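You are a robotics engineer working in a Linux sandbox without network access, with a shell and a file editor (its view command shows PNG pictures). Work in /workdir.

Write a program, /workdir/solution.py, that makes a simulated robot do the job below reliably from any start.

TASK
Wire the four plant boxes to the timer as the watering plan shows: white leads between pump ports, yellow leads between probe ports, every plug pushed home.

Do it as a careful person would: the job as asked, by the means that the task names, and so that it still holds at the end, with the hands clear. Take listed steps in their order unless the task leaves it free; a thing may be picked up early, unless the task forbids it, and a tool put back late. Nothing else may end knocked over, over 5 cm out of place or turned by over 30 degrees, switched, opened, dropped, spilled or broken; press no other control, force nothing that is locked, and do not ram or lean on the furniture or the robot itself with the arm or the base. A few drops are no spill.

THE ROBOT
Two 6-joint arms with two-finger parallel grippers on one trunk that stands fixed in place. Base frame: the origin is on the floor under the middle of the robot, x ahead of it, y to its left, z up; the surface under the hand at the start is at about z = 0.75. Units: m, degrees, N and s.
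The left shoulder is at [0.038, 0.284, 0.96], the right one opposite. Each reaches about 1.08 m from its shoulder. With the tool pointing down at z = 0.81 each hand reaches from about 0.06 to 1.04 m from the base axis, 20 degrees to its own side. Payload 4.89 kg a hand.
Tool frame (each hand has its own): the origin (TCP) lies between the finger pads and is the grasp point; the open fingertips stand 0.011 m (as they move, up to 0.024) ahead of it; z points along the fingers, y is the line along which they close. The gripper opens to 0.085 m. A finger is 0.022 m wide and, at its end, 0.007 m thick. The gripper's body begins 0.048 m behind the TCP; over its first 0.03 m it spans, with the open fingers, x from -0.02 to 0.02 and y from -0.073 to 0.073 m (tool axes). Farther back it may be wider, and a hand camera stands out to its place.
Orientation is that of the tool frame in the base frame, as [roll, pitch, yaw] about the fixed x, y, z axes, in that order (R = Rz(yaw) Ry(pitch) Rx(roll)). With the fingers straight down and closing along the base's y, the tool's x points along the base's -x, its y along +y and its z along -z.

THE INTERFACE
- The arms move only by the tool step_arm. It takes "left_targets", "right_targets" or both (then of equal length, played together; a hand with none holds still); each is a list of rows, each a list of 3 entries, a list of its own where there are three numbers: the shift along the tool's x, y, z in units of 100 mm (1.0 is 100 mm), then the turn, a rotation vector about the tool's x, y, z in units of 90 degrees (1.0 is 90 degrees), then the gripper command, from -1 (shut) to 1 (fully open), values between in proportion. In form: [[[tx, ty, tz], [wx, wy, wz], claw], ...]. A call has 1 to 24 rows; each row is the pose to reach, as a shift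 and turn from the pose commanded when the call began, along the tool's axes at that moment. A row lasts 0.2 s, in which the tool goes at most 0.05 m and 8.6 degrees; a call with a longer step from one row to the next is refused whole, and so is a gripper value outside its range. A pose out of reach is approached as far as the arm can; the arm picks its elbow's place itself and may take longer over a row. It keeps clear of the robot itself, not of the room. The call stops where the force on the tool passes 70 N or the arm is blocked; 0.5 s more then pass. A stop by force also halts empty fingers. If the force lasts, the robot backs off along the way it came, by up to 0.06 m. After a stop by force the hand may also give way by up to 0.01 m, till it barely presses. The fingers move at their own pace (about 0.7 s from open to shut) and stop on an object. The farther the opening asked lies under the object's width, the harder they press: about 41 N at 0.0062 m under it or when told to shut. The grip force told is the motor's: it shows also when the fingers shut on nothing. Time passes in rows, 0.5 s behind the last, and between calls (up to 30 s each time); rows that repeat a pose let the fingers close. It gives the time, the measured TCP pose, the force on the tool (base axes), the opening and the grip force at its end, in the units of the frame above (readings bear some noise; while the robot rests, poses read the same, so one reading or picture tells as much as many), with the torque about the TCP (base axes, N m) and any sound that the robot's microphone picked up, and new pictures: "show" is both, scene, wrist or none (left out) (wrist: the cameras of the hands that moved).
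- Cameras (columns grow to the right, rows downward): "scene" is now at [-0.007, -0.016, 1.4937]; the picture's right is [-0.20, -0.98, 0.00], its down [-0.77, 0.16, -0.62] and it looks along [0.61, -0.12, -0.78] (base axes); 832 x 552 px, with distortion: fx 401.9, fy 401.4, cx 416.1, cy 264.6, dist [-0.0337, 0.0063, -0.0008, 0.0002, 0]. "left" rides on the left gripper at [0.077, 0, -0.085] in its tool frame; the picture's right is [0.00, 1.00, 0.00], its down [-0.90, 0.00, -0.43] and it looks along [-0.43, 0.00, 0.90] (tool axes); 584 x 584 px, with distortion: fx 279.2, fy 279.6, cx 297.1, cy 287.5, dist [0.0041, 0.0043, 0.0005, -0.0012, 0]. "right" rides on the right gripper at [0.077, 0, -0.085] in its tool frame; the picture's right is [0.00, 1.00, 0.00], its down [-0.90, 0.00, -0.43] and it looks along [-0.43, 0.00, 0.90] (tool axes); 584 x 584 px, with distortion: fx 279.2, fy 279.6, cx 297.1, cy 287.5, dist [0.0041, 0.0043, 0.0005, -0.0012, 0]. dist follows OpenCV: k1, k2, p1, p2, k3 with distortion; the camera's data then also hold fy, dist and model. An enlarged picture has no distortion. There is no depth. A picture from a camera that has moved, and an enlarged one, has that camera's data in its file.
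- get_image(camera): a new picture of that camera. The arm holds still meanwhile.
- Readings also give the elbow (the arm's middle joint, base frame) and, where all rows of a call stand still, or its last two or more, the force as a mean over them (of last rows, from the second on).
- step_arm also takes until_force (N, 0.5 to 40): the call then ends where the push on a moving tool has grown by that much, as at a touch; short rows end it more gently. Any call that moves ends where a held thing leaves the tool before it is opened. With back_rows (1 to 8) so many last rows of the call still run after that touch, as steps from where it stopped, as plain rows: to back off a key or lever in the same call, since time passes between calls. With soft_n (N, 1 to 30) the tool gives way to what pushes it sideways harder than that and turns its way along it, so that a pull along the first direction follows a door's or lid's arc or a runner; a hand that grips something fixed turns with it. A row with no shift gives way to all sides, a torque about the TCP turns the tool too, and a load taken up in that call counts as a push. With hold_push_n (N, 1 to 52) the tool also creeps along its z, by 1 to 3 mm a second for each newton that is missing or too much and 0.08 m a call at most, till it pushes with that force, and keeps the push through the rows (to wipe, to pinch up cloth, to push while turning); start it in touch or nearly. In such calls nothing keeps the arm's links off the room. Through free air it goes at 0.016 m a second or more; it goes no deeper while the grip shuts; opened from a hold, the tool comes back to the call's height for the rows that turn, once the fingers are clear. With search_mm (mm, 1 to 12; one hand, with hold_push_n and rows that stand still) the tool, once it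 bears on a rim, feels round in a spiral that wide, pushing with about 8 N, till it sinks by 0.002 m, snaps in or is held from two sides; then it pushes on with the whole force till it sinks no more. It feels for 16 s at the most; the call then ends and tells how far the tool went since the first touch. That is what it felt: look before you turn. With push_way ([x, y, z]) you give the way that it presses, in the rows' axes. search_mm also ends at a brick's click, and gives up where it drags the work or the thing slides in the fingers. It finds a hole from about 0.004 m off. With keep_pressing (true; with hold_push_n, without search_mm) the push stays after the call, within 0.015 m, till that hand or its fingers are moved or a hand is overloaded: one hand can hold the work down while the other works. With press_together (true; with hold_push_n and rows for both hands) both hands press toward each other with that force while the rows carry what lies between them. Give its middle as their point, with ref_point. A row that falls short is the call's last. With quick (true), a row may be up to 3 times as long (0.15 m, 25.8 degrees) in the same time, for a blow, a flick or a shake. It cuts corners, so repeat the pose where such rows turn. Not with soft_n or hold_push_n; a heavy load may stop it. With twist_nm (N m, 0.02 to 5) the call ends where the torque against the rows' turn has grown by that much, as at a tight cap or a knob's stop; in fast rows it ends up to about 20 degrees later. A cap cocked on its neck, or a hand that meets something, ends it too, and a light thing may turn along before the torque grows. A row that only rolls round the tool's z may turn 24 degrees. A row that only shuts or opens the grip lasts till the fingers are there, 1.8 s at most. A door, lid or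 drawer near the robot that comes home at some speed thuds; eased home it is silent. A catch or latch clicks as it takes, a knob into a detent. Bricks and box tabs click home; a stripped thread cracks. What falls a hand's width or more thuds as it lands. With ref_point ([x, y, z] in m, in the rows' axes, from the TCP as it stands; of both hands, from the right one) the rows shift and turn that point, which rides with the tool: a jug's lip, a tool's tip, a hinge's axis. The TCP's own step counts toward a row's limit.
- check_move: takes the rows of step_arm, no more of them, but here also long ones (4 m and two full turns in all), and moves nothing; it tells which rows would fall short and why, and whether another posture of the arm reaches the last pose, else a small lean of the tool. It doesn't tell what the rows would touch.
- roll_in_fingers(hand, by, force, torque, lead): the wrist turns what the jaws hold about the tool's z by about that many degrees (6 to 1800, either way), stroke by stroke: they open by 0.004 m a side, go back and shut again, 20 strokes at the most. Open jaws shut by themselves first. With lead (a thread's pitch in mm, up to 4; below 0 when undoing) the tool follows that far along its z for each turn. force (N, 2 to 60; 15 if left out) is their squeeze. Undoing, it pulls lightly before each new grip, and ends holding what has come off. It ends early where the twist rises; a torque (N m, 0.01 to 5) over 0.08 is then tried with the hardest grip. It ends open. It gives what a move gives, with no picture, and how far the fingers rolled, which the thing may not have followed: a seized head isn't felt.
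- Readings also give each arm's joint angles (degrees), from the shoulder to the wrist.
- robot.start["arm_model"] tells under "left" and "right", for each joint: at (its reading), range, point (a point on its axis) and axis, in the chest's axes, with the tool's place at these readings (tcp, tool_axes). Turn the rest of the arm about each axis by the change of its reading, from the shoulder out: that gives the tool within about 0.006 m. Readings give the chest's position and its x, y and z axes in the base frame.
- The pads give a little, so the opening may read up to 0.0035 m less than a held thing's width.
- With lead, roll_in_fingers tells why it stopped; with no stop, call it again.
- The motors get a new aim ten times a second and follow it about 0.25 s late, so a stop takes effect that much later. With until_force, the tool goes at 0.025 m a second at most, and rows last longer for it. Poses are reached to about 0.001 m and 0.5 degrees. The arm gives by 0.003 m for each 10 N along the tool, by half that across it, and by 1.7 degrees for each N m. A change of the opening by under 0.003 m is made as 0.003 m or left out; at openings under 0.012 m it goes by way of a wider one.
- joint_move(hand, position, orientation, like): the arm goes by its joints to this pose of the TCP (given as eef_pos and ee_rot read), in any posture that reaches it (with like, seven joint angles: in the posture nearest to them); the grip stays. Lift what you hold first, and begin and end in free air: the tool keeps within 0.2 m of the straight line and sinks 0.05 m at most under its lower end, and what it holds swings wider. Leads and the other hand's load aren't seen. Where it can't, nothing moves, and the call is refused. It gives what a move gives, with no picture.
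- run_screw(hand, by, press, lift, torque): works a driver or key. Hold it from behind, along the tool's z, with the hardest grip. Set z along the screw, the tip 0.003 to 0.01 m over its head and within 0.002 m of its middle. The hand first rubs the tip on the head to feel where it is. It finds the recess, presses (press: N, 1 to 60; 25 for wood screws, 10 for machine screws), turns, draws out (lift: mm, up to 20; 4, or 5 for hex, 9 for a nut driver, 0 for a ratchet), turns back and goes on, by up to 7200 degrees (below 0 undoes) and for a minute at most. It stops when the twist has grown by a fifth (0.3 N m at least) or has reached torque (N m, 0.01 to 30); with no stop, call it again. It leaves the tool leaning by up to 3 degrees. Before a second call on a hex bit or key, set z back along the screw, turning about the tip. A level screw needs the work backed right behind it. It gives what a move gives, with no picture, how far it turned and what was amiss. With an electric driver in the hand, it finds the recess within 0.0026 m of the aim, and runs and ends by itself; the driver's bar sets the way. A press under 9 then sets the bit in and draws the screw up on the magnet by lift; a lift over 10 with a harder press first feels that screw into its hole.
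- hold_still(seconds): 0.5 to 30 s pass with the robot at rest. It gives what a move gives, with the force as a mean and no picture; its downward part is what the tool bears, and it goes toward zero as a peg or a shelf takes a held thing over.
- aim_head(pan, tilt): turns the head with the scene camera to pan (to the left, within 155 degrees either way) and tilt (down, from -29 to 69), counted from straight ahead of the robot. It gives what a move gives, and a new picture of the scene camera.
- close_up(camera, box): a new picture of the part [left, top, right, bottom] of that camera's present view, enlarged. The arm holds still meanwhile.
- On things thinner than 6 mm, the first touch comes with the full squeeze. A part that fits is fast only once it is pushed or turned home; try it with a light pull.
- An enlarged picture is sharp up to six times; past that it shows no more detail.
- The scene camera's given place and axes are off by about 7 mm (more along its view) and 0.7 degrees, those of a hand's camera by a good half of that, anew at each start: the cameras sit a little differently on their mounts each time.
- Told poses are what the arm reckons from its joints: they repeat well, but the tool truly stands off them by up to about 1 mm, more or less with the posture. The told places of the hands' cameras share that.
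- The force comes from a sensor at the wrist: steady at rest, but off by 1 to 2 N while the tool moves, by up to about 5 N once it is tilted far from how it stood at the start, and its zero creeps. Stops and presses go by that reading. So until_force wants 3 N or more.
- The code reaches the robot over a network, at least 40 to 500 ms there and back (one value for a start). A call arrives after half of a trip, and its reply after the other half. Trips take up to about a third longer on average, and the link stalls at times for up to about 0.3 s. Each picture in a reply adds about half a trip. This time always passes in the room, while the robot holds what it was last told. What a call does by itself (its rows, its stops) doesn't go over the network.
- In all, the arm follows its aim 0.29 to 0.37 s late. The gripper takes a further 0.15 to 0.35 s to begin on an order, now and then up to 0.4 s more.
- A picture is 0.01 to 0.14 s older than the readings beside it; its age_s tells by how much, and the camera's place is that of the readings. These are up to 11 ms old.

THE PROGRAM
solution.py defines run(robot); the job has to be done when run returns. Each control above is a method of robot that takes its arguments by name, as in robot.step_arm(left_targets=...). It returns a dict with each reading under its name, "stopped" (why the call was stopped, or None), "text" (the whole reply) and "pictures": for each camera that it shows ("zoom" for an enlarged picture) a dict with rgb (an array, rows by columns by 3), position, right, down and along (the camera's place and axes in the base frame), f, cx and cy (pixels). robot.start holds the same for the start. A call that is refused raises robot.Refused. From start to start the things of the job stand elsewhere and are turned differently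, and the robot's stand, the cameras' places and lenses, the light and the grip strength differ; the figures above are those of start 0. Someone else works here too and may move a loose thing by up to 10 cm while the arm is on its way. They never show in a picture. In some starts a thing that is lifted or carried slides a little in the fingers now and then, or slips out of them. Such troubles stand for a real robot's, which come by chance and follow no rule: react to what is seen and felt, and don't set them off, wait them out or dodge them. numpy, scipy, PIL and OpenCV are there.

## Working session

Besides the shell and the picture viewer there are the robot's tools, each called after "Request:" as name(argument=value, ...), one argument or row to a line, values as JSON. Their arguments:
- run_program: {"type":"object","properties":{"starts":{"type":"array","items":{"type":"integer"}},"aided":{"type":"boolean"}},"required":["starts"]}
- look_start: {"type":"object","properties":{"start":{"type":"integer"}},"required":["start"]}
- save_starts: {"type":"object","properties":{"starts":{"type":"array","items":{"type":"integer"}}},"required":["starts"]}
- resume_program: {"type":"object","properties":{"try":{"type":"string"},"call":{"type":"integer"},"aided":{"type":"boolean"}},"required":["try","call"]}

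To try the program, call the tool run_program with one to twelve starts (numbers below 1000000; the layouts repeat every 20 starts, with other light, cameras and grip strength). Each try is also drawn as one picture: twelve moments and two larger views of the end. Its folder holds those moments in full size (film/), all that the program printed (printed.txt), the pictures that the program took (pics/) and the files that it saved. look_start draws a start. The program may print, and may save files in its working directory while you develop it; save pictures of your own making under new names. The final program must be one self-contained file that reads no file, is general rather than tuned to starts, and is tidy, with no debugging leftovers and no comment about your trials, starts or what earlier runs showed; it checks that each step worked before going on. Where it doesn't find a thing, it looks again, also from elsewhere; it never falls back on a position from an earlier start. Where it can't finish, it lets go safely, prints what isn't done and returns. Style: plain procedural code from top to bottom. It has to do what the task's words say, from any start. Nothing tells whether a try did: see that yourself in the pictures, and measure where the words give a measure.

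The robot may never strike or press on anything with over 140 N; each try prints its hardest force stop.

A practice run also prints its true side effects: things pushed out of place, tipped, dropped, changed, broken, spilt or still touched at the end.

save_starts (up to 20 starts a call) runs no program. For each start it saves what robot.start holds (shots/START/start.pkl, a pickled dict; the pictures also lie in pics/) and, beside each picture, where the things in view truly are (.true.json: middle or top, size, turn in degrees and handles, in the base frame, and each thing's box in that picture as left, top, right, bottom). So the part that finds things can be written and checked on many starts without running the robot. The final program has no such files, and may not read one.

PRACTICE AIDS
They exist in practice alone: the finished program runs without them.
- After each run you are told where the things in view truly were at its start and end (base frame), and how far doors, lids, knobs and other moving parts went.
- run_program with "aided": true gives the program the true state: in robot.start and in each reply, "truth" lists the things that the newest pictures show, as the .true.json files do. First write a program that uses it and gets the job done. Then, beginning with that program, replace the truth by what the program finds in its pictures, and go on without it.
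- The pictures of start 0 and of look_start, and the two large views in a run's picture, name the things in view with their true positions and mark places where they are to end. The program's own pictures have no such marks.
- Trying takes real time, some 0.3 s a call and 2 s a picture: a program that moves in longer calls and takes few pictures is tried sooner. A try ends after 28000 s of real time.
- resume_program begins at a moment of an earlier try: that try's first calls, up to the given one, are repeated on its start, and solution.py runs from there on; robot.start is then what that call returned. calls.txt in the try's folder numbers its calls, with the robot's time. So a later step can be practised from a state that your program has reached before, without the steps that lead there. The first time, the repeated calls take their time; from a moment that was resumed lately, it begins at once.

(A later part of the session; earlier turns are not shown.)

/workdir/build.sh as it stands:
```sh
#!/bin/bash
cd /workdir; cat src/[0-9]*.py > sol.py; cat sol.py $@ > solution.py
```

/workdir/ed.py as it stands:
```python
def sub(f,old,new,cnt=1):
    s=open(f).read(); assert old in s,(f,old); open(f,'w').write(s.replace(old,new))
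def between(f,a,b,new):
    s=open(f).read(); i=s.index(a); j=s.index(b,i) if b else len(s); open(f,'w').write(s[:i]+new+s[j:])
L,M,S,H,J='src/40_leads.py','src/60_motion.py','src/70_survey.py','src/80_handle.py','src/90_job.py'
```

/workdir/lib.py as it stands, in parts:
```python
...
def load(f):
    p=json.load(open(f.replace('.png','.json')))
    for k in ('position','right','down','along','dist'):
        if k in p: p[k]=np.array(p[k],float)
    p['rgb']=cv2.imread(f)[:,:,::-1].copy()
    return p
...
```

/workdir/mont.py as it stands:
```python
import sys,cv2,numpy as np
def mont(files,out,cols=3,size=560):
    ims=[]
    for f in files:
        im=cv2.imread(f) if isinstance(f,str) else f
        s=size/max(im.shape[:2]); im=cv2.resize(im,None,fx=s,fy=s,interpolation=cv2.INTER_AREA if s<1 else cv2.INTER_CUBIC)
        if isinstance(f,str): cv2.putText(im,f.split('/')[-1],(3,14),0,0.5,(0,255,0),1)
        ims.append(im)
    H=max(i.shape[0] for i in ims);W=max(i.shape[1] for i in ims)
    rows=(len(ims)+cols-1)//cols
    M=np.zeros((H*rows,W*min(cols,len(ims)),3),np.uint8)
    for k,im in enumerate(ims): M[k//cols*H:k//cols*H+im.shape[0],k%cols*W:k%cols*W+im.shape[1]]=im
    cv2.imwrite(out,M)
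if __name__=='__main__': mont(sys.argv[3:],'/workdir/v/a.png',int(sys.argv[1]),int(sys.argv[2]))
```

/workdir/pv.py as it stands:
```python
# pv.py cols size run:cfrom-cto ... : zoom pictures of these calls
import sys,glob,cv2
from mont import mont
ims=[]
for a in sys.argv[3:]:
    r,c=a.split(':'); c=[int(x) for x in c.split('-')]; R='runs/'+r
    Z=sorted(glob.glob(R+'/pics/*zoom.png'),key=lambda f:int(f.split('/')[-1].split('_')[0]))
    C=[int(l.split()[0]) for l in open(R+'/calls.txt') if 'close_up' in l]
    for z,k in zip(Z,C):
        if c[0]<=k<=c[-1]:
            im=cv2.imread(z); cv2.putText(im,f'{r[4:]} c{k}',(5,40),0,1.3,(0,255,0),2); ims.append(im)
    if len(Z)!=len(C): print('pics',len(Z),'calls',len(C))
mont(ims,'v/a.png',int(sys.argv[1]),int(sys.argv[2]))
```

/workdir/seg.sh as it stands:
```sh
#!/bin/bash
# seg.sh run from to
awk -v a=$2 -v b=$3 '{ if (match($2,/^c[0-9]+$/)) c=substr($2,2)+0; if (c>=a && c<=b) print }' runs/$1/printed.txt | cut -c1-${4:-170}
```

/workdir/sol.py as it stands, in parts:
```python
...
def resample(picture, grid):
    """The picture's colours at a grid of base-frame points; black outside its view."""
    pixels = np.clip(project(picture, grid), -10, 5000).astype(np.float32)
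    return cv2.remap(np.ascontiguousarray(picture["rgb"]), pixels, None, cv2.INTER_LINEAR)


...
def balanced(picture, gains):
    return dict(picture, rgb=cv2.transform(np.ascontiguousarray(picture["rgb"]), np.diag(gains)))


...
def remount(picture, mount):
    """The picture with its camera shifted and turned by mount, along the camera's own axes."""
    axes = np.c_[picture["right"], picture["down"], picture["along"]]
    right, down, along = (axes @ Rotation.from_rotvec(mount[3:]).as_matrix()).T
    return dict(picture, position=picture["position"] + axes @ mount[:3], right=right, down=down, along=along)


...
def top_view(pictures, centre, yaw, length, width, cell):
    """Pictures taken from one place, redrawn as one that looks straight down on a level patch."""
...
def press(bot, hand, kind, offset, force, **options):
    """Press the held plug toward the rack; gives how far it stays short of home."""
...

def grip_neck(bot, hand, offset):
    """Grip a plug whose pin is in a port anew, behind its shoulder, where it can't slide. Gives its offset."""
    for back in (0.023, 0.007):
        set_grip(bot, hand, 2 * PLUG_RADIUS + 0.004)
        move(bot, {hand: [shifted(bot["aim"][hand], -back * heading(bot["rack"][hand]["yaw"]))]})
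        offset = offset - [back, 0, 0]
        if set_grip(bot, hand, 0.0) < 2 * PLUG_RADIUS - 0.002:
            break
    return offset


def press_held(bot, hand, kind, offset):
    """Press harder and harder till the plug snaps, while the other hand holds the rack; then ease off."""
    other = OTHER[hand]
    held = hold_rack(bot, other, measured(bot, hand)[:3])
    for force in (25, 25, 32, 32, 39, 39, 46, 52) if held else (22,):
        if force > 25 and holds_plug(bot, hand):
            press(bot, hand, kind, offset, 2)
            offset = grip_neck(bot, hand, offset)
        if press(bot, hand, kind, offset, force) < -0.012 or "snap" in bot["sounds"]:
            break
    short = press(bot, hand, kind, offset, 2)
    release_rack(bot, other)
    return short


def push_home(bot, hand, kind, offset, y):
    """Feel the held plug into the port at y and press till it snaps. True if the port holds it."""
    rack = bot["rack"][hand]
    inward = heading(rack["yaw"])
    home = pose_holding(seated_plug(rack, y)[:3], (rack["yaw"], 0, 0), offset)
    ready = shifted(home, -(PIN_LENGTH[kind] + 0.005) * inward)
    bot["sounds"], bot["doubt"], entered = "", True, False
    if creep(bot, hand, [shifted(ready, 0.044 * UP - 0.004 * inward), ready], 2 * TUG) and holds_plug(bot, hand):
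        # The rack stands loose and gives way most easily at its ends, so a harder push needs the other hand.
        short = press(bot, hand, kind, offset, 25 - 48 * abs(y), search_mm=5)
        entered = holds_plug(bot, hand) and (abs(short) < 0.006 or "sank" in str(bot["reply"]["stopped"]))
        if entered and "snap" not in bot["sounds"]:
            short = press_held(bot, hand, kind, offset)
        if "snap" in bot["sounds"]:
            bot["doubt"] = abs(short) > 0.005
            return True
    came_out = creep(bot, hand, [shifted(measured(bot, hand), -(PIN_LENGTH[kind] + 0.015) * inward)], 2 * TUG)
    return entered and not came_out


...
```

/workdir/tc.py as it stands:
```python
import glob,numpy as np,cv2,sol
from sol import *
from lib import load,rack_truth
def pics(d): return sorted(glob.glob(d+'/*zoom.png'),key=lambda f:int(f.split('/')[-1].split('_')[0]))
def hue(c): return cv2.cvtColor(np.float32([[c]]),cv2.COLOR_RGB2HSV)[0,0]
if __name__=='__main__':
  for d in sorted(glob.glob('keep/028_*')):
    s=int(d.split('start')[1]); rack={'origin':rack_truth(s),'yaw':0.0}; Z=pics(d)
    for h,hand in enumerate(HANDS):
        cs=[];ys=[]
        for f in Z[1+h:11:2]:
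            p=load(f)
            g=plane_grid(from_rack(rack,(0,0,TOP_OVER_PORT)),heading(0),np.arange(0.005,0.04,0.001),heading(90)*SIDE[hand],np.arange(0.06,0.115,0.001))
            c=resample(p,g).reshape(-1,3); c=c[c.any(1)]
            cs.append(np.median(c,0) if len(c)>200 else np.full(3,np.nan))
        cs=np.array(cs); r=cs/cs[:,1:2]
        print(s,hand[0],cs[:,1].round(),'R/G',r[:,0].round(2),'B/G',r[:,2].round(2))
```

```bash
cd /workdir && cut -c1-230 runs/032_start99/printed.txt; cat pushes.py
```

```text
after press [([0.705, -0.167, 0.786], -90.0, 90), ([0.707, -0.092, 0.786], -91.0, 90)] [0.7022 -0.1672 0.8045 -0.2031 -0.9000 0.2000] [-0.3, 0.2, 0.6] [0.01, 0.02, -0.01]
      mv 605.8 right {'hold_push_n': 14} [0.7039 -0.1672 0.8048 -0.1026 -1.5 0.1000] [-15.1, -0.5, 3.9] 0.0115 37.3   
606 c2  press right -> -0.0002
pressed [([0.707, -0.167, 0.786], -90.0, 89), ([0.707, -0.092, 0.786], -91.0, 90)] [0.7039 -0.1672 0.8048 -0.1026 -1.5 0.1000] [-15.1, -0.5, 3.9] [-0.02, 0.08, 0.0]
      mv 607.6 right {'hold_push_n': 2} [0.7038 -0.1672 0.8047 -0.2021 -1.2 0.1000] [-3.0, -0.7, -1.0] 0.0115 37.2   
608 c4  press right -> -0.0002
pressed [([0.707, -0.167, 0.786], -90.0, 89), ([0.707, -0.092, 0.786], -91.0, 90)] [0.7038 -0.1672 0.8047 -0.2021 -1.2 0.1000] [-3.0, -0.7, -1.0] [0.03, 0.05, -0.02]
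      mv 614.6 left {'until_force': 4} [0.7395 0.0042 0.8358 -30.1 20.0 -0.0000] [-0.7, -1.5, 1.4] 0.0 26.9   touch
      mv 616.1 left {'hold_push_n': 48} [0.7393 0.0043 0.8358 -30.2 20.7 0.0000] [-8.2, 3.1, 42.8] 0.0 26.1   
616 c8  hold_rack left -> True
      mv 617.8 right {'hold_push_n': 18} [0.7046 -0.1669 0.8044 -0.1000 -2.1 0.0000] [-18.9, -2.6, 1.5] 0.0115 36.5   
618 c9  press right -> -0.0007
pressed [([0.707, -0.167, 0.786], -90.0, 90), ([0.707, -0.092, 0.786], -91.0, 90)] [0.7046 -0.1669 0.8044 -0.1000 -2.1 0.0000] [-18.9, -2.6, 1.5] [0.02, 0.28, 0.02]
      mv 619.6 right {'hold_push_n': 25} [0.7047 -0.1670 0.8045 -0.1000 -2.3 0.0000] [-24.5, -1.2, 2.8] 0.0115 36.8   
620 c11  press right -> -0.0008
pressed [([0.707, -0.167, 0.786], -90.0, 90), ([0.707, -0.092, 0.786], -91.0, 90)] [0.7047 -0.1670 0.8045 -0.1000 -2.3 0.0000] [-24.5, -1.2, 2.8] [0.01, 0.33, 0.02]
      mv 621.4 right {'hold_push_n': 2} [0.7044 -0.1671 0.8043 -0.1056 -1.6 0.1999] [-3.1, 1.1, -3.5] 0.0115 37.1   
621 c13  press right -> -0.0007
      mv 622.5 left {} [0.7398 0.0041 0.8793 -30.1 20.0 0.0000] [-0.5, -2.1, -0.4] 0.0 26.8   
let go [([0.707, -0.167, 0.786], -90.0, 91), ([0.707, -0.092, 0.786], -91.0, 90)] [0.7044 -0.1671 0.8043 -0.1056 -1.6 0.1999] [-0.1, -0.4, 0.5] [0.04, 0.0, 0.01]
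      mv 632.9 right {'until_force': 6} [0.6399 -0.1679 0.9854 -0.1000 0.6000 -0.0000] [0.6, -0.2, 0.7] 0.0203 0.0   
633 c17  withdraw right -> True
637 c19  inspect_ports  -> {-0.15200000000000002:0.0000,-0.22699999999999998:0.0000}
insp [([0.707, -0.167, 0.786], -90.0, 91), ([0.707, -0.092, 0.786], -91.0, 90)] [0.7051 -0.2153 0.8967 -90.3 0.2000 0.6000] [0.3, -0.6, 0.4] [0.06, 0.05, 0.0]
rack now {origin:[0.7345 0.0557 0.7860],yaw:2.0000,boxes:(FERN, LILY, PILEA, POTHOS)}
real 57.97467875480652
                                                                                                                                                                                                                                      
import sys,re
for R in sys.argv[1:]:
    L=open(R+'/printed.txt').read().split('\n'); out=[]; g={}
    for i,l in enumerate(L):
        m=re.match(r'\d+ c\d+ >plug_in \((\w+),.* ([-\d.]+)\)$',l)
        if m: out.append('| '+m[1][1]+'%d'%round(float(m[2])*1000))
        m=re.match(r"      mv \S+ (\w+) \{'hold_push_n': ([\d.]+)(.*?)\} \[.*?\] \[(.*?)\] (\S+) (\S+)(.*)",l)
        if m and ' press ' in L[i+1] and float(m[2])>2:
            g[m[1]]=m[6]
            out.append('%.0f:%.1f%s'%(float(m[2]),float(L[i+1].split()[-1])*1000,'*' if 'snap' in l.split('HEARD')[-1][:8] and 'HEARD' in l else ''))
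    print(R[-6:],g,' '.join(out)[:420])
```

```bash
cd /workdir && cat > _x.py <<'E'
from ed import *
sub(H,'''def grip_neck(''','''def end_press(bot, hand, kind, offset, force):
    """Ease off. A plug snaps just short of home, so after a snap it is first pressed on a little harder."""
    if "snap" in bot["sounds"]:
        press(bot, hand, kind, offset, min(force + 3, 52))
    return press(bot, hand, kind, offset, 2)


def grip_neck(''')
sub(H,'''    short = press(bot, hand, kind, offset, 2)
    release_rack''','''    short = end_press(bot, hand, kind, offset, force)
    release_rack''')
sub(H,'''        short = press(bot, hand, kind, offset, 25 - 48 * abs(y), search_mm=5)
''','''        force = 25 - 48 * abs(y)
        short = press(bot, hand, kind, offset, force, search_mm=5)
''')
sub(H,'''        if entered and "snap" not in bot["sounds"]:
            short = press_held''','''        if "snap" in bot["sounds"]:
            short = end_press(bot, hand, kind, offset, force)
        elif entered:
            short = press_held''')
E
python _x.py; ./build.sh dev.py; awk 'length>120' sol.py; python -c "import solution"
```

```text
(no output)
```

Request:
run_program(
  starts=[100,99,87,84],
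  aided=true,
)

```text
start 100: the program ran to its end; ended at 1187 s after 394 calls; force stops 0; side effects: none; picture: runs/033_start100/film.png
truly, at the start (base frame, m): white pump lead middle [0.444, 0.157, 0.758]; white pump plug middle [0.425, 0.041, 0.761], turned 180.0 degrees; white pump plug middle [0.463, 0.041, 0.761], turned 180.0 degrees; white pump lead middle [0.496, 0.122, 0.758]; white pump plug middle [0.477, 0.239, 0.761], turned 0.0 degrees; white pump plug middle [0.515, 0.239, 0.761], turned 0.0 degrees; white pump lead middle [0.548, 0.157, 0.758]; white pump plug middle [0.529, 0.041, 0.761], turned 180.0 degrees; white pump plug middle [0.567, 0.041, 0.761], turned 180.0 degrees; white pump lead middle [0.6, 0.122, 0.758]; white pump plug middle [0.581, 0.238, 0.761], turned 0.0 degrees; white pump plug middle [0.619, 0.238, 0.761], turned 0.0 degrees; yellow probe lead middle [0.444, -0.438, 0.758]; yellow probe plug middle [0.425, -0.319, 0.761], turned 0.0 degrees; yellow probe plug middle [0.463, -0.319, 0.761], turned 0.0 degrees; yellow probe lead middle [0.496, -0.403, 0.758]
truly, at the end (base frame, m): white pump lead middle [0.593, -0.232, 0.775]; white pump plug middle [0.657, -0.096, 0.785], turned -89.0 degrees; white pump plug middle [0.657, -0.367, 0.786], turned -92.0 degrees; white pump lead middle [0.566, 0.026, 0.775]; white pump plug middle [0.657, -0.065, 0.786], turned -91.0 degrees; white pump plug middle [0.657, 0.118, 0.786], turned -89.0 degrees; white pump lead middle [0.564, -0.163, 0.765]; white pump plug middle [0.657, -0.292, 0.786], turned -91.0 degrees; white pump plug middle [0.657, -0.036, 0.786], turned -89.0 degrees; white pump lead middle [0.595, -0.018, 0.774]; white pump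 plug middle [0.657, -0.125, 0.787], turned -90.0 degrees; white pump plug middle [0.657, 0.044, 0.786], turned -91.0 degrees; yellow probe lead middle [0.592, -0.05, 0.773]; yellow probe plug middle [0.659, -0.185, 0.786], turned -90.0 degrees; yellow probe plug middle [0.659, 0.087, 0.786], turned -89.0 degrees; yellow probe lead middle [0.566, -0.305, 0.775]

start 99: the program ran to its end; ended at 1324 s after 434 calls; force stops 0; side effects: none; picture: runs/033_start99/film.png
truly, at the start (base frame, m): white pump lead middle [0.501, 0.364, 0.758]; white pump plug middle [0.481, 0.248, 0.761], turned 180.0 degrees; white pump plug middle [0.519, 0.248, 0.761], turned 180.0 degrees; white pump lead middle [0.553, 0.329, 0.758]; white pump plug middle [0.534, 0.445, 0.761], turned 0.0 degrees; white pump plug middle [0.572, 0.445, 0.761], turned 0.0 degrees; white pump lead middle [0.605, 0.363, 0.758]; white pump plug middle [0.585, 0.247, 0.761], turned 180.0 degrees; white pump plug middle [0.623, 0.247, 0.761], turned 180.0 degrees; white pump lead middle [0.657, 0.328, 0.758]; white pump plug middle [0.638, 0.444, 0.761], turned 0.0 degrees; white pump plug middle [0.676, 0.444, 0.761], turned 0.0 degrees; yellow probe lead middle [0.494, -0.238, 0.758]; yellow probe plug middle [0.475, -0.119, 0.761], turned 0.0 degrees; yellow probe plug middle [0.513, -0.119, 0.761], turned 0.0 degrees; yellow probe lead middle [0.546, -0.203, 0.758]
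truly, at the end (base frame, m): white pump lead middle [0.641, -0.031, 0.774]; white pump plug middle [0.707, 0.104, 0.785], turned -89.0 degrees; white pump plug middle [0.707, -0.167, 0.786], turned -92.0 degrees; white pump lead middle [0.615, 0.225, 0.777]; white pump plug middle [0.707, 0.135, 0.786], turned -91.0 degrees; white pump plug middle [0.707, 0.318, 0.786], turned -89.0 degrees; white pump lead middle [0.614, 0.037, 0.766]; white pump plug middle [0.707, -0.092, 0.786], turned -92.0 degrees; white pump plug middle [0.707, 0.164, 0.786], turned -88.0 degrees; white pump lead middle [0.65, 0.189, 0.782]; white pump plug middle [0.707, 0.075, 0.787], turned -91.0 degrees; white pump plug middle [0.707, 0.244, 0.786], turned -90.0 degrees; yellow probe lead middle [0.644, 0.154, 0.775]; yellow probe plug middle [0.709, 0.015, 0.786], turned -91.0 degrees; yellow probe plug middle [0.709, 0.286, 0.786], turned -89.0 degrees; yellow probe lead middle [0.615, -0.106, 0.776]

start 87: the program ran to its end; ended at 1136 s after 379 calls; force stops 0; side effects: none; picture: runs/033_start87/film.png
truly, at the start (base frame, m): white pump lead middle [0.547, 0.311, 0.758]; white pump plug middle [0.521, 0.197, 0.761], turned 176.0 degrees; white pump plug middle [0.558, 0.194, 0.761], turned 176.0 degrees; white pump lead middle [0.597, 0.273, 0.758]; white pump plug middle [0.585, 0.39, 0.761], turned -4.0 degrees; white pump plug middle [0.623, 0.388, 0.761], turned -4.0 degrees; white pump lead middle [0.651, 0.305, 0.758]; white pump plug middle [0.624, 0.19, 0.761], turned 176.0 degrees; white pump plug middle [0.662, 0.188, 0.761], turned 176.0 degrees; white pump lead middle [0.7, 0.267, 0.758]; white pump plug middle [0.689, 0.384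, 0.761], turned -4.0 degrees; white pump plug middle [0.727, 0.381, 0.761], turned -4.0 degrees; yellow probe lead middle [0.55, -0.279, 0.758]; yellow probe plug middle [0.534, -0.161, 0.761], turned -2.0 degrees; yellow probe plug middle [0.572, -0.162, 0.761], turned -2.0 degrees; yellow probe lead middle [0.602, -0.246, 0.758]
truly, at the end (base frame, m): white pump lead middle [0.693, -0.082, 0.775]; white pump plug middle [0.757, 0.054, 0.786], turned -89.0 degrees; white pump plug middle [0.757, -0.217, 0.786], turned -91.0 degrees; white pump lead middle [0.666, 0.176, 0.775]; white pump plug middle [0.757, 0.085, 0.786], turned -91.0 degrees; white pump plug middle [0.757, 0.268, 0.786], turned -89.0 degrees; white pump lead middle [0.664, -0.012, 0.766]; white pump plug middle [0.757, -0.142, 0.786], turned -92.0 degrees; white pump plug middle [0.757, 0.114, 0.786], turned -88.0 degrees; white pump lead middle [0.694, 0.132, 0.776]; white pump plug middle [0.757, 0.024, 0.787], turned -89.0 degrees; white pump plug middle [0.757, 0.194, 0.786], turned -91.0 degrees; yellow probe lead middle [0.691, 0.101, 0.774]; yellow probe plug middle [0.759, -0.035, 0.786], turned -90.0 degrees; yellow probe plug middle [0.759, 0.236, 0.786], turned -89.0 degrees; yellow probe lead middle [0.666, -0.156, 0.776]

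start 84: the program ran to its end; ended at 1156 s after 386 calls; force stops 0; side effects: none; picture: runs/033_start84/film.png
truly, at the start (base frame, m): white pump lead middle [0.492, 0.282, 0.758]; white pump plug middle [0.462, 0.168, 0.761], turned 175.0 degrees; white pump plug middle [0.5, 0.165, 0.761], turned 175.0 degrees; white pump lead middle [0.54, 0.242, 0.758]; white pump plug middle [0.533, 0.36, 0.761], turned -5.0 degrees; white pump plug middle [0.571, 0.356, 0.761], turned -5.0 degrees; white pump lead middle [0.596, 0.272, 0.758]; white pump plug middle [0.566, 0.159, 0.761], turned 175.0 degrees; white pump plug middle [0.603, 0.155, 0.761], turned 175.0 degrees; white pump lead middle [0.644, 0.232, 0.758]; white pump plug middle [0.636, 0.35, 0.761], turned -5.0 degrees; white pump plug middle [0.674, 0.346, 0.761], turned -5.0 degrees; yellow probe lead middle [0.5, -0.342, 0.758]; yellow probe plug middle [0.478, -0.225, 0.761], turned 2.0 degrees; yellow probe plug middle [0.516, -0.224, 0.761], turned 2.0 degrees; yellow probe lead middle [0.551, -0.306, 0.758]
truly, at the end (base frame, m): white pump lead middle [0.641, -0.131, 0.775]; white pump plug middle [0.707, 0.004, 0.785], turned -89.0 degrees; white pump plug middle [0.707, -0.267, 0.786], turned -92.0 degrees; white pump lead middle [0.612, 0.128, 0.778]; white pump plug middle [0.707, 0.035, 0.786], turned -91.0 degrees; white pump plug middle [0.707, 0.218, 0.786], turned -89.0 degrees; white pump lead middle [0.614, -0.062, 0.766]; white pump plug middle [0.707, -0.192, 0.786], turned -91.0 degrees; white pump plug middle [0.707, 0.064, 0.786], turned -88.0 degrees; white pump lead middle [0.643, 0.093, 0.785]; white pump plug middle [0.707, -0.026, 0.787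], turned -90.0 degrees; white pump plug middle [0.707, 0.144, 0.786], turned -92.0 degrees; yellow probe lead middle [0.64, 0.051, 0.775]; yellow probe plug middle [0.709, -0.085, 0.786], turned -91.0 degrees; yellow probe plug middle [0.709, 0.186, 0.786], turned -89.0 degrees; yellow probe lead middle [0.615, -0.206, 0.777]
```

```bash
cd /workdir; python summ.py runs/033_* | cut -c1-400; sed -i 's/\[:420\]/[:700]/' pushes.py; python pushes.py runs/033_*; grep -h "inspect_ports\|All eight\|Not done" runs/033_*/printed.txt | sed -E 's/(\.[0-9]{3})[0-9]*:/\1:/g' | cut -c1-330; python mont.py 2 900 runs/033_*/final.png
```

```text
== runs/033_start100
c21 pr -105a: R 18.3 lift ok | c46 pr 152b: L 17.6 hold ok | c70 pu 105a: R 18.3 lift ok | c95 pu -152b: R 17.8 ok | c114 pr -45a: R 18.7 lift ok | c139 pr 227b: L 18.1 hold ok | c163 pu 45a: R 18.3 lift ok | c188 pu -227b: R 18.7 ok | c207 pu 184a: L 18.6 hold ok | c232 pu 15b: L 18.1 ok | c251 pr -184a: R 18.0 hold ok | c276 pr -15b: R 18.0 ok | c295 pu 259a: L 17.9 hold ok | c319 pu 75b: R 18.1
inspect 1.0 0.0 -0.5 -0.5 0.5 -0.5 -0.5 -0.5 0.0 0.0 0.0 0.0 -0.5 0.0 -1.0 -0.5 | 
All eight leads are plugged in as the plan shows. | 
rack now {origin:[0.6880 -0.1380 0.7860],yaw:0.0000,boxes:(FERN, LILY, PILEA, POTHOS)}
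== runs/033_start84
c21 pr -105a: R 19.1 lift hold NECK ok | c58 pr 152b: L 18.1 ok | c77 pu 105a: L 18.6 lift ok | c102 pu -152b: R 18.4 ok | c121 pr -45a: R 18.7 lift ok | c146 pr 227b: L 18.5 ok | c165 pu 45a: L 18.5 lift ok | c190 pu -227b: R 18.5 hold ok | c214 pu 184a: L 18.4 ok | c234 pu 15b: L 18.7 ok | c253 pr -184a: R 18.7 hold ok | c278 pr -15b: R 18.5 ok | c297 pu 259a: L 17.9 ok | c316 pu 75b: L 17.9 ok 
inspect 0.0 -0.5 -0.5 -0.5 0.0 0.0 0.0 0.0 0.0 0.0 0.0 0.0 -0.5 0.0 -0.5 0.0 | 
All eight leads are plugged in as the plan shows. | 
rack now {origin:[0.7400 -0.0300 0.7860],yaw:0.0000,boxes:(FERN, LILY, PILEA, POTHOS)}
== runs/033_start87
c21 pr -105a: R 19.2 lift ok | c46 pr 152b: L 18.4 ok | c65 pu 105a: L 18.1 lift hold ok | c95 pu -152b: R 18.4 ok | c114 pr -45a: R 18.0 lift ok | c139 pr 227b: L 18.6 ok | c158 pu 45a: L 18.3 lift ok | c183 pu -227b: R 18.6 ok | c202 pu 184a: L 18.5 ok | c222 pu 15b: L 18.1 ok | c241 pr -184a: R 18.1 hold ok | c266 pr -15b: R 18.8 ok | c285 pu 259a: L 17.9 hold ok | c309 pu 75b: L 17.8 ok | c328
inspect 0.0 -0.5 -1.0 -0.5 0.0 0.0 0.0 0.0 -1.0 -1.0 -0.5 -0.5 0.0 0.0 -1.0 -0.5 | 
All eight leads are plugged in as the plan shows. | 
rack now {origin:[0.7689 0.0112 0.7860],yaw:-2.0000,boxes:(FERN, LILY, PILEA, POTHOS)}
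== runs/033_start99
c21 pr -105a: R 18.2 lift hold ok | c51 pr 152b: L 18.4 ok | c70 pu 105a: L 19.1 lift ok | c95 pu -152b: R 18.3 ok | c114 pr -45a: L 18.8 lift ok | c139 pr 227b: L NOLOC X | c148 pr 227b: L NOLOC X | follow | c163 pr 227b: CORD lay X | follow | c183 pr 227b: L 18.9 hold ok | c207 pu 45a: L 18.7 lift ok | c232 pu -227b: R 18.5 ok | c251 pu 184a: L 18.6 hold ok | c276 pu 15b: L 18.6 ok | c295 pr -18
inspect 0.0 -0.5 -0.5 -0.5 0.0 0.0 -0.5 0.0 -0.5 -0.5 -0.5 -0.5 -0.5 0.0 -0.5 -1.0 | 
All eight leads are plugged in as the plan shows. | 
rack now {origin:[0.7385 0.0558 0.7860],yaw:2.0000,boxes:(FERN, LILY, PILEA, POTHOS)}
art100 {'right': '27.6', 'left': '27.6'} 20:0.5* 23:0.3 18:2.2 25:-0.3* 28:-0.7 20:0.1* 23:0.1 18:0.5* 21:0.3 23:-0.1* 26:-0.3 14:1.8 25:-0.5* 28:-1.0 23:0.7* 26:0.5 14:-0.5* 17:-0.6 16:1.2 25:-0.5* 28:-0.6 24:-1.4* 27:-1.8 16:3.9 25:-0.8* 28:-1.2 24:-0.2* 27:-0.7 13:5.3 25:-0.1* 28:-0.4 21:0.7* 24:0.5 13:0.8 25:-1.2* 28:-1.6 21:4.7 25:0.0* 28:-0.6
tart84 {'right': '38.6', 'left': '38.9'} 20:7.1 25:5.7 25:5.0 32:2.3 32:-1.6* 35:-1.7 18:-0.2* 21:-0.2 20:-0.5* 23:-0.5 18:-0.6* 21:-0.6 23:-0.3* 26:-0.2 14:0.3* 17:0.4 23:-0.9* 26:-1.0 14:4.3 25:-0.2* 28:-0.3 16:-0.2* 19:-0.2 24:-0.8* 27:-0.8 16:4.4 25:0.1* 28:-0.2 24:-0.8* 27:-0.9 13:-0.1* 16:-0.1 21:-0.1* 24:-0.2 13:4.1 25:-0.2* 28:-0.4 21:-0.2* 24:-0.7
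tart87 {'right': '43.6', 'left': '44.3'} 20:0.5* 23:0.5 18:0.4* 21:0.4 20:4.6 25:0.3* 28:0.2 18:-0.4* 21:-0.4 23:1.0* 26:0.1 14:-0.1* 17:-0.0 23:-0.2* 26:-0.2 14:-0.1* 17:-0.6 16:0.2* 19:0.1 24:-0.4* 27:-0.4 16:4.5 25:-0.3* 28:-0.4 24:0.0* 27:-0.1 13:4.7 25:0.2* 28:0.2 21:0.1* 24:0.1 13:3.9 25:-0.7* 28:-0.8 21:-0.3* 24:-0.3
tart99 {'right': '36.8', 'left': '36.5'} 20:4.8 25:0.3* 28:-0.7 18:0.6* 21:0.5 20:-0.5* 23:-0.6 18:-0.6* 21:-0.6 23:0.0* 26:-0.5 14:4.5 25:-0.6* 28:-0.9 23:-0.6* 26:-0.7 14:0.3* 17:-0.8 16:4.3 25:-0.6* 28:-1.0 24:-0.2* 27:-0.9 16:1.0 25:-1.3* 28:-1.7 24:-0.9* 27:-1.5 13:4.3 25:-0.4* 28:-0.8 21:-0.4* 24:-0.6 13:3.3 25:-1.4* 28:-1.9 21:-0.6* 24:-1.0
1183 c391  inspect_ports  -> {0.259:0.0010,0.184:0.0000,0.226:-0.0005,0.152:-0.0005,0.105:0.0005,0.075:-0.0005,0.045:-0.0005,0.015:-0.0005,-0.015:0.0000,-0.045:0.0000,-0.075:0.0000,-0.105:0.0000,-0.152:-0.0005,-0.226:0.0000,-0.184:-0.0010,-0.259:-0.0005}
All eight leads are plugged in as the plan shows.
1152 c383  inspect_ports  -> {0.259:0.0000,0.184:-0.0005,0.226:-0.0005,0.152:-0.0005,0.105:0.0000,0.075:0.0000,0.045:0.0000,0.015:0.0000,-0.015:0.0000,-0.045:0.0000,-0.075:0.0000,-0.105:0.0000,-0.152:-0.0005,-0.226:0.0000,-0.184:-0.0005,-0.259:0.0000}
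All eight leads are plugged in as the plan shows.
1133 c376  inspect_ports  -> {0.259:0.0000,0.184:-0.0005,0.226:-0.0010,0.152:-0.0005,0.105:0.0000,0.075:0.0000,0.045:0.0000,0.015:0.0000,-0.015:-0.0010,-0.045:-0.0010,-0.075:-0.0005,-0.105:-0.0005,-0.152:0.0000,-0.226:0.0000,-0.184:-0.0010,-0.259:-0.0005}
All eight leads are plugged in as the plan shows.
1320 c431  inspect_ports  -> {0.259:0.0000,0.184:-0.0005,0.226:-0.0005,0.152:-0.0005,0.105:0.0000,0.075:0.0000,0.045:-0.0005,0.015:0.0000,-0.015:-0.0005,-0.045:-0.0005,-0.075:-0.0005,-0.105:-0.0005,-0.152:-0.0005,-0.226:0.0000,-0.184:-0.0005,-0.259:-0.0010}
All eight leads are plugged in as the plan shows.
```

View /workdir/v/a.png

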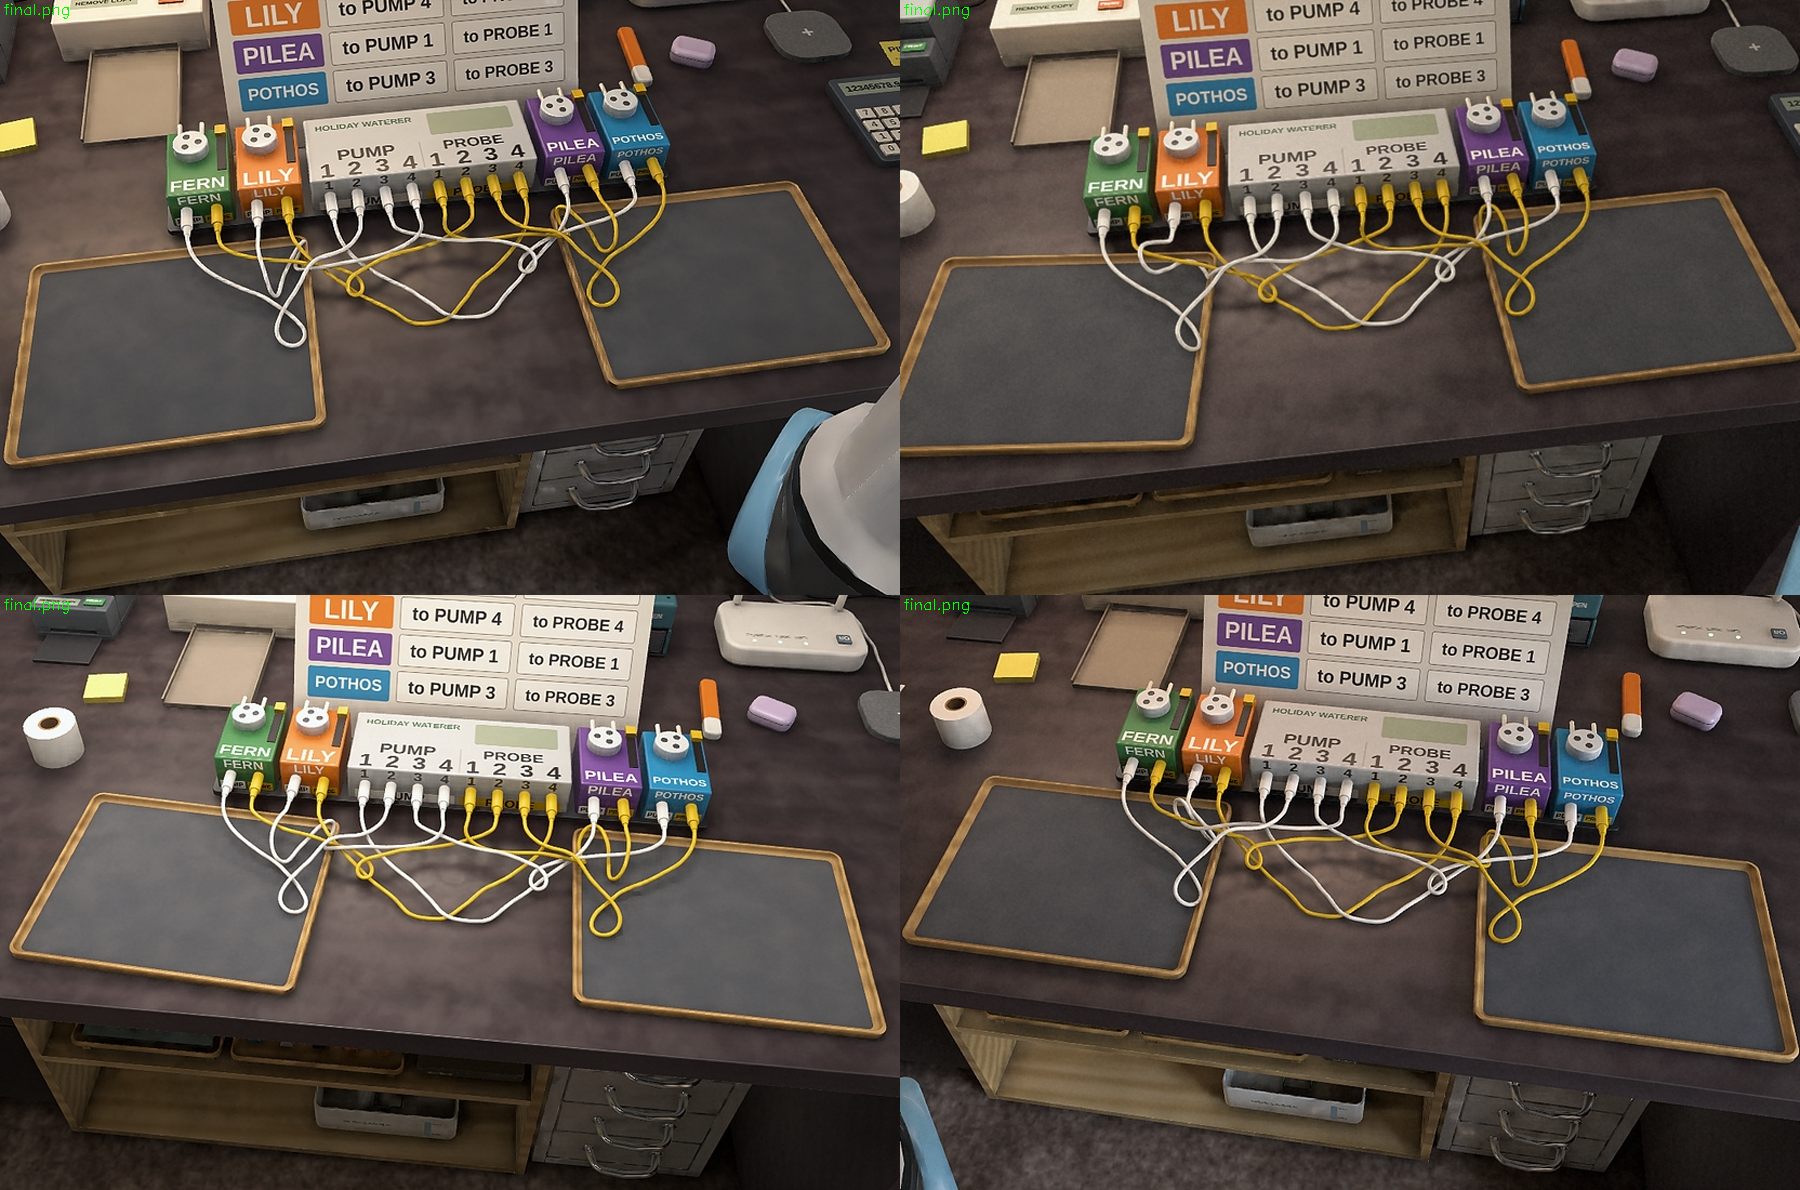

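```bash
cd /workdir && ./seg.sh 033_start99 136 184 | cut -c1-220 | head -60; python pv.py 4 420 033_start99:137-153
```

```text
417 c136  withdraw left -> True
417 c136  plug_in probe -> True
     q [0.93, 0.92, 0.9, 0.9, 0.72]
422 c139  survey probe -> None
     leads [(-0.045, [(-198, 65, 109)]), (None, [(-90, -380, -90), (-52, -380, -90)]), (None, [(-156, -380, -90), (-194, -380, -91)])]
422 c139 >plug_in (probe, {plugs:([0.5221 0.1256 0.7611 109.0 0.0000]),seen:(True),port:-0.0450}, (0.2270, -0.0450))
     q []
429 c143  locate_plug left -> None
      mv 450.4 left {'until_force': 6} [0.4506 0.5603 0.9982 0.0993 0.1000 -0.4000] [-0.5, -1.1, 0.1] 0.0203 0.0   
450 c145  withdraw left -> True
450 c145  plug_in probe -> False
     q [0.93, 0.92, 0.9, 0.89, 0.89]
453 c148  survey probe -> None
     leads [(-0.045, [(-200, 70, 110)]), (None, [(-90, -380, -90), (-52, -380, -90)]), (None, [(-156, -379, -90), (-194, -379, -91)])]
453 c148 >plug_in (probe, {plugs:([0.5209 0.1299 0.7611 110.0 0.0000]),seen:(True),port:-0.0450}, (0.2270, -0.0450))
     q []
460 c152  locate_plug left -> None
      mv 481.4 left {'until_force': 6} [0.4495 0.5600 1.0001 0.0002 -0.1000 -0.1000] [-0.9, -0.9, 1.0] 0.0203 0.1   
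481 c154  withdraw left -> True
481 c154  plug_in probe -> False
485 c158  sight_port (probe, -0.2590) -> [0.0005 -0.2590 0.0000]
488 c160  sight_port (pump, 0.2590) -> [-0.0001 0.2589 0.0000]
488 c160  follow_rack  -> True
     q [0.91, 0.91, 0.9, 0.89, 0.79]
491 c163  survey probe -> None
     leads [(-0.045, [(-199, 68, 110)]), (None, [(-90, -380, -90), (-53, -380, -90)]), (None, [(-157, -379, -91), (-195, -380, -91)])]
491 c163 >plug_in (probe, {plugs:([0.5211 0.1279 0.7611 110.0 0.0000]),seen:(True),port:-0.0450}, (0.2270, -0.0450))
      mv 507.6 left {'until_force': 4} [0.5346 0.0975 0.7749 115.6 0.1000 0.1000] [-0.4, -1.0, 1.6] 0.0143 0.0   touch
510 c170  take_by_cord left -> [-0.0329 0.0000 0.0237]
510 c170  free_spot  -> [0.4957 0.0511 0.7611]
      mv 517.4 left {'until_force': 6} [0.5005 0.0187 0.8592 99.9 0.1000 -0.2000] [-0.8, -0.6, 0.7] 0.0028 36.4   
      mv 523.1 left {'until_force': 4} [0.5005 0.0193 0.7770 99.9 0.1000 -0.2000] [-1.1, -1.5, 1.2] 0.0028 37.4   
523 c172  lay_down left -> [0.4949 0.0517 0.7534 99.9 0.0000]
      mv 551.3 left {'until_force': 6} [0.4513 0.5610 0.9985 -0.3010 0.2000 -0.3000] [-0.6, -1.1, 0.6] 0.0199 0.1   
551 c174  withdraw left -> True
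551 c174  plug_in probe -> False
555 c178  sight_port (probe, -0.2590) -> [0.0003 -0.2588 0.0000]
558 c180  sight_port (pump, 0.2590) -> [0.0004 0.2590 0.0000]
558 c180  follow_rack  -> True
     q [0.97, 0.93, 0.91, 0.9, 0.89]
561 c183  survey probe -> None
     leads [(-0.045, [(-254, -3, 138)]), (None, [(-90, -380, -90), (-52, -380, -90)]), (None, [(-156, -379, -90), (-194, -379, -91)])]
561 c183 >plug_in (probe, {plugs:([0.4662 0.0572 0.7611 138.0 0.0000]),seen:(True),port:-0.0450}, (0.2270, -0.0450))
     q [0.83]
      mv 571.8 left {'until_force': 6} [0.4690 0.0584 0.8081 137.7 -0.4000 0.1000] [-0.9, -0.9, 0.8] 0.0199 0.1   
     TRUE [0.465, 0.062, 0.756] 48.0 90 vs [0.4671 0.0602 0.7559 137.9 -0.3262]
```

View /workdir/v/a.png

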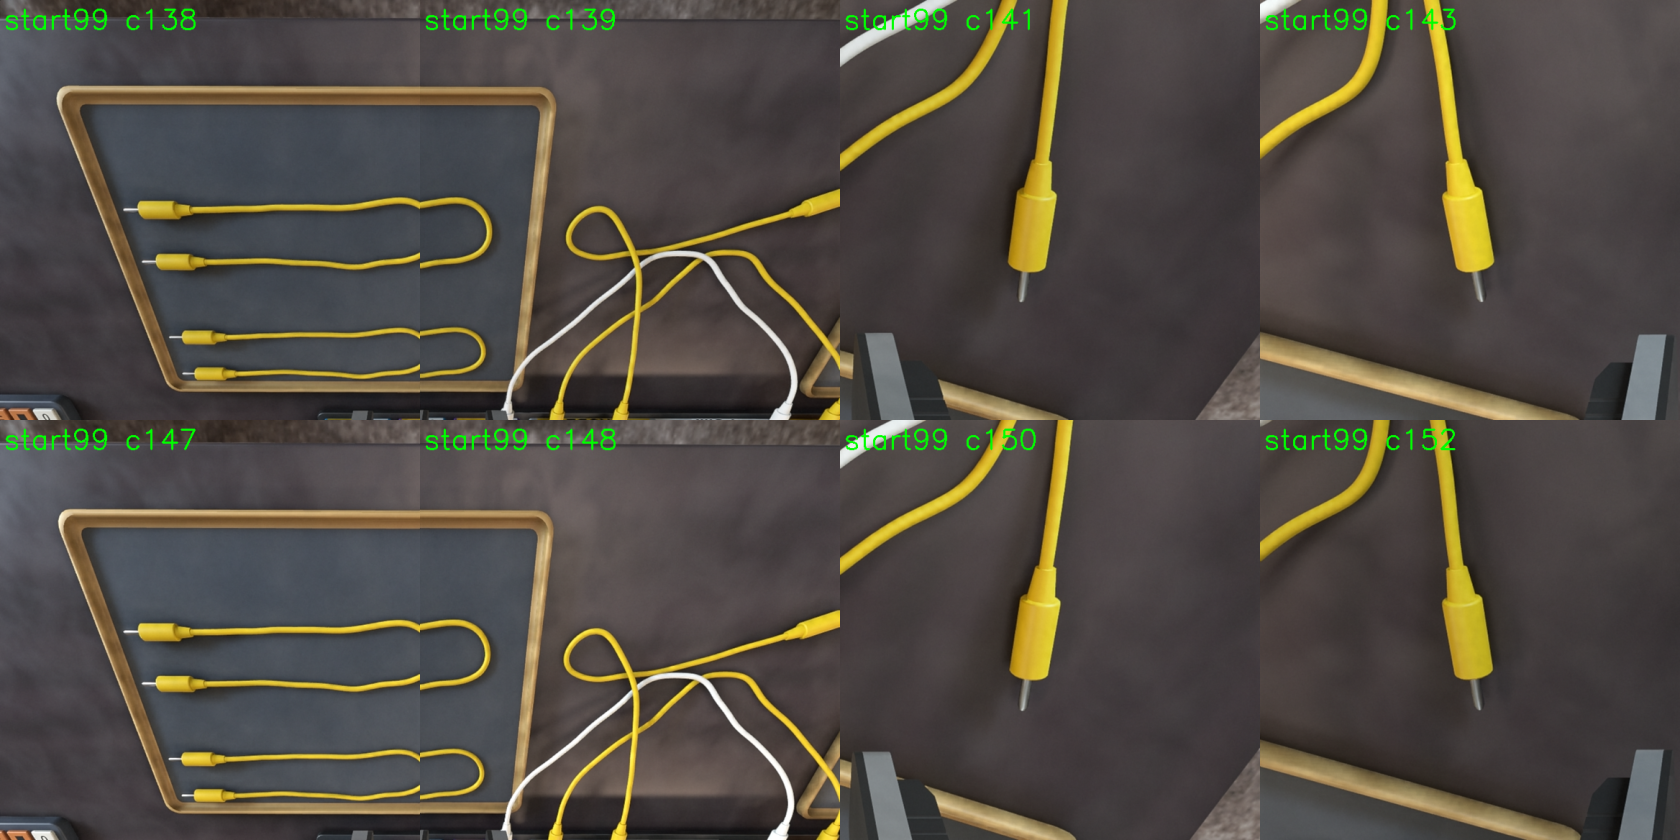

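```bash
cd /workdir && cat > _x.py <<'E'
from tc import *
import pickle
from mont import mont
R='runs/033_start99'; V=pickle.load(open(R+'/views.pkl','rb')); st=pickle.load(open(sorted(glob.glob(R+'/state*'))[0],'rb')); Z=pics(R+'/pics'); print(st['gains'])
ims=[]
for e in V:
    if e['c'] in (141,150,143):
        p=remount(balanced(load(Z[e['z']]),st['gains'][e['hand']]),e['mount']); v=top_view([p],e['plug'][:3],e['plug'][3],e['size'],e['size'],e['cell'])
        rgb=resample(p,v['grid']); hsv=cv2.cvtColor(cv2.GaussianBlur(rgb.astype(np.float32),(0,0),0.8),cv2.COLOR_RGB2HSV)
        print(hsv[135,135:175:2,0].round()); print(hsv[135,135:175:2,1].round(2)); print(rgb[135,135:175:4].tolist())
        ims+=[rgb[:,:,::-1].copy(),cv2.cvtColor((v['probe']*230).astype(np.uint8),cv2.COLOR_GRAY2BGR),cv2.applyColorMap(np.clip((hsv[...,0]-25)*8,0,255).astype(np.uint8),cv2.COLORMAP_JET)]
mont(ims,'v/a.png',3,400)
E
python _x.py
```

```text
{'scene': array([0.9805, 1.    , 0.9972]), 'left': array([1.0353, 1.    , 0.9937]), 'right': array([1.0095, 1.    , 1.0001])}
[355. 355. 356. 356. 359.  14.  50.  52.  51.  50.  49.  48.  47.  46.  45.  43.  42.  42.  43.  43.]
[0.11 0.12 0.12 0.13 0.12 0.16 0.58 0.76 0.79 0.79 0.79 0.78 0.78 0.78 0.79 0.78 0.75 0.77 0.83 0.88]
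[[63, 56, 57], [65, 57, 58], [64, 56, 56], [94, 85, 37], [218, 193, 44], [219, 188, 47], [216, 180, 50], [211, 169, 45], [207, 161, 51], [200, 153, 34]]
[34. 49. 51. 51. 51. 51. 51. 51. 50. 50. 49. 48. 47. 46. 45. 44. 43. 41. 30. 18.]
[0.33 0.69 0.79 0.83 0.83 0.82 0.82 0.82 0.81 0.8  0.78 0.77 0.78 0.77 0.75 0.79 0.82 0.71 0.35 0.2 ]
[[48, 42, 35], [216, 192, 41], [232, 204, 39], [233, 205, 42], [238, 207, 45], [244, 208, 54], [243, 203, 54], [239, 194, 61], [224, 171, 36], [65, 55, 49]]
[357.   2. 359. 359.   0.  34.  51.  51.  51.  50.  48.  47.  46.  45.  44.  43.  43.  43.  43.  43.]
[0.11 0.1  0.11 0.11 0.12 0.29 0.65 0.77 0.78 0.79 0.79 0.78 0.78 0.78 0.78 0.77 0.76 0.79 0.84 0.89]
[[69, 61, 62], [68, 60, 60], [68, 60, 60], [206, 189, 79], [235, 206, 51], [229, 194, 46], [228, 188, 52], [222, 177, 48], [219, 171, 54], [210, 160, 32]]
```

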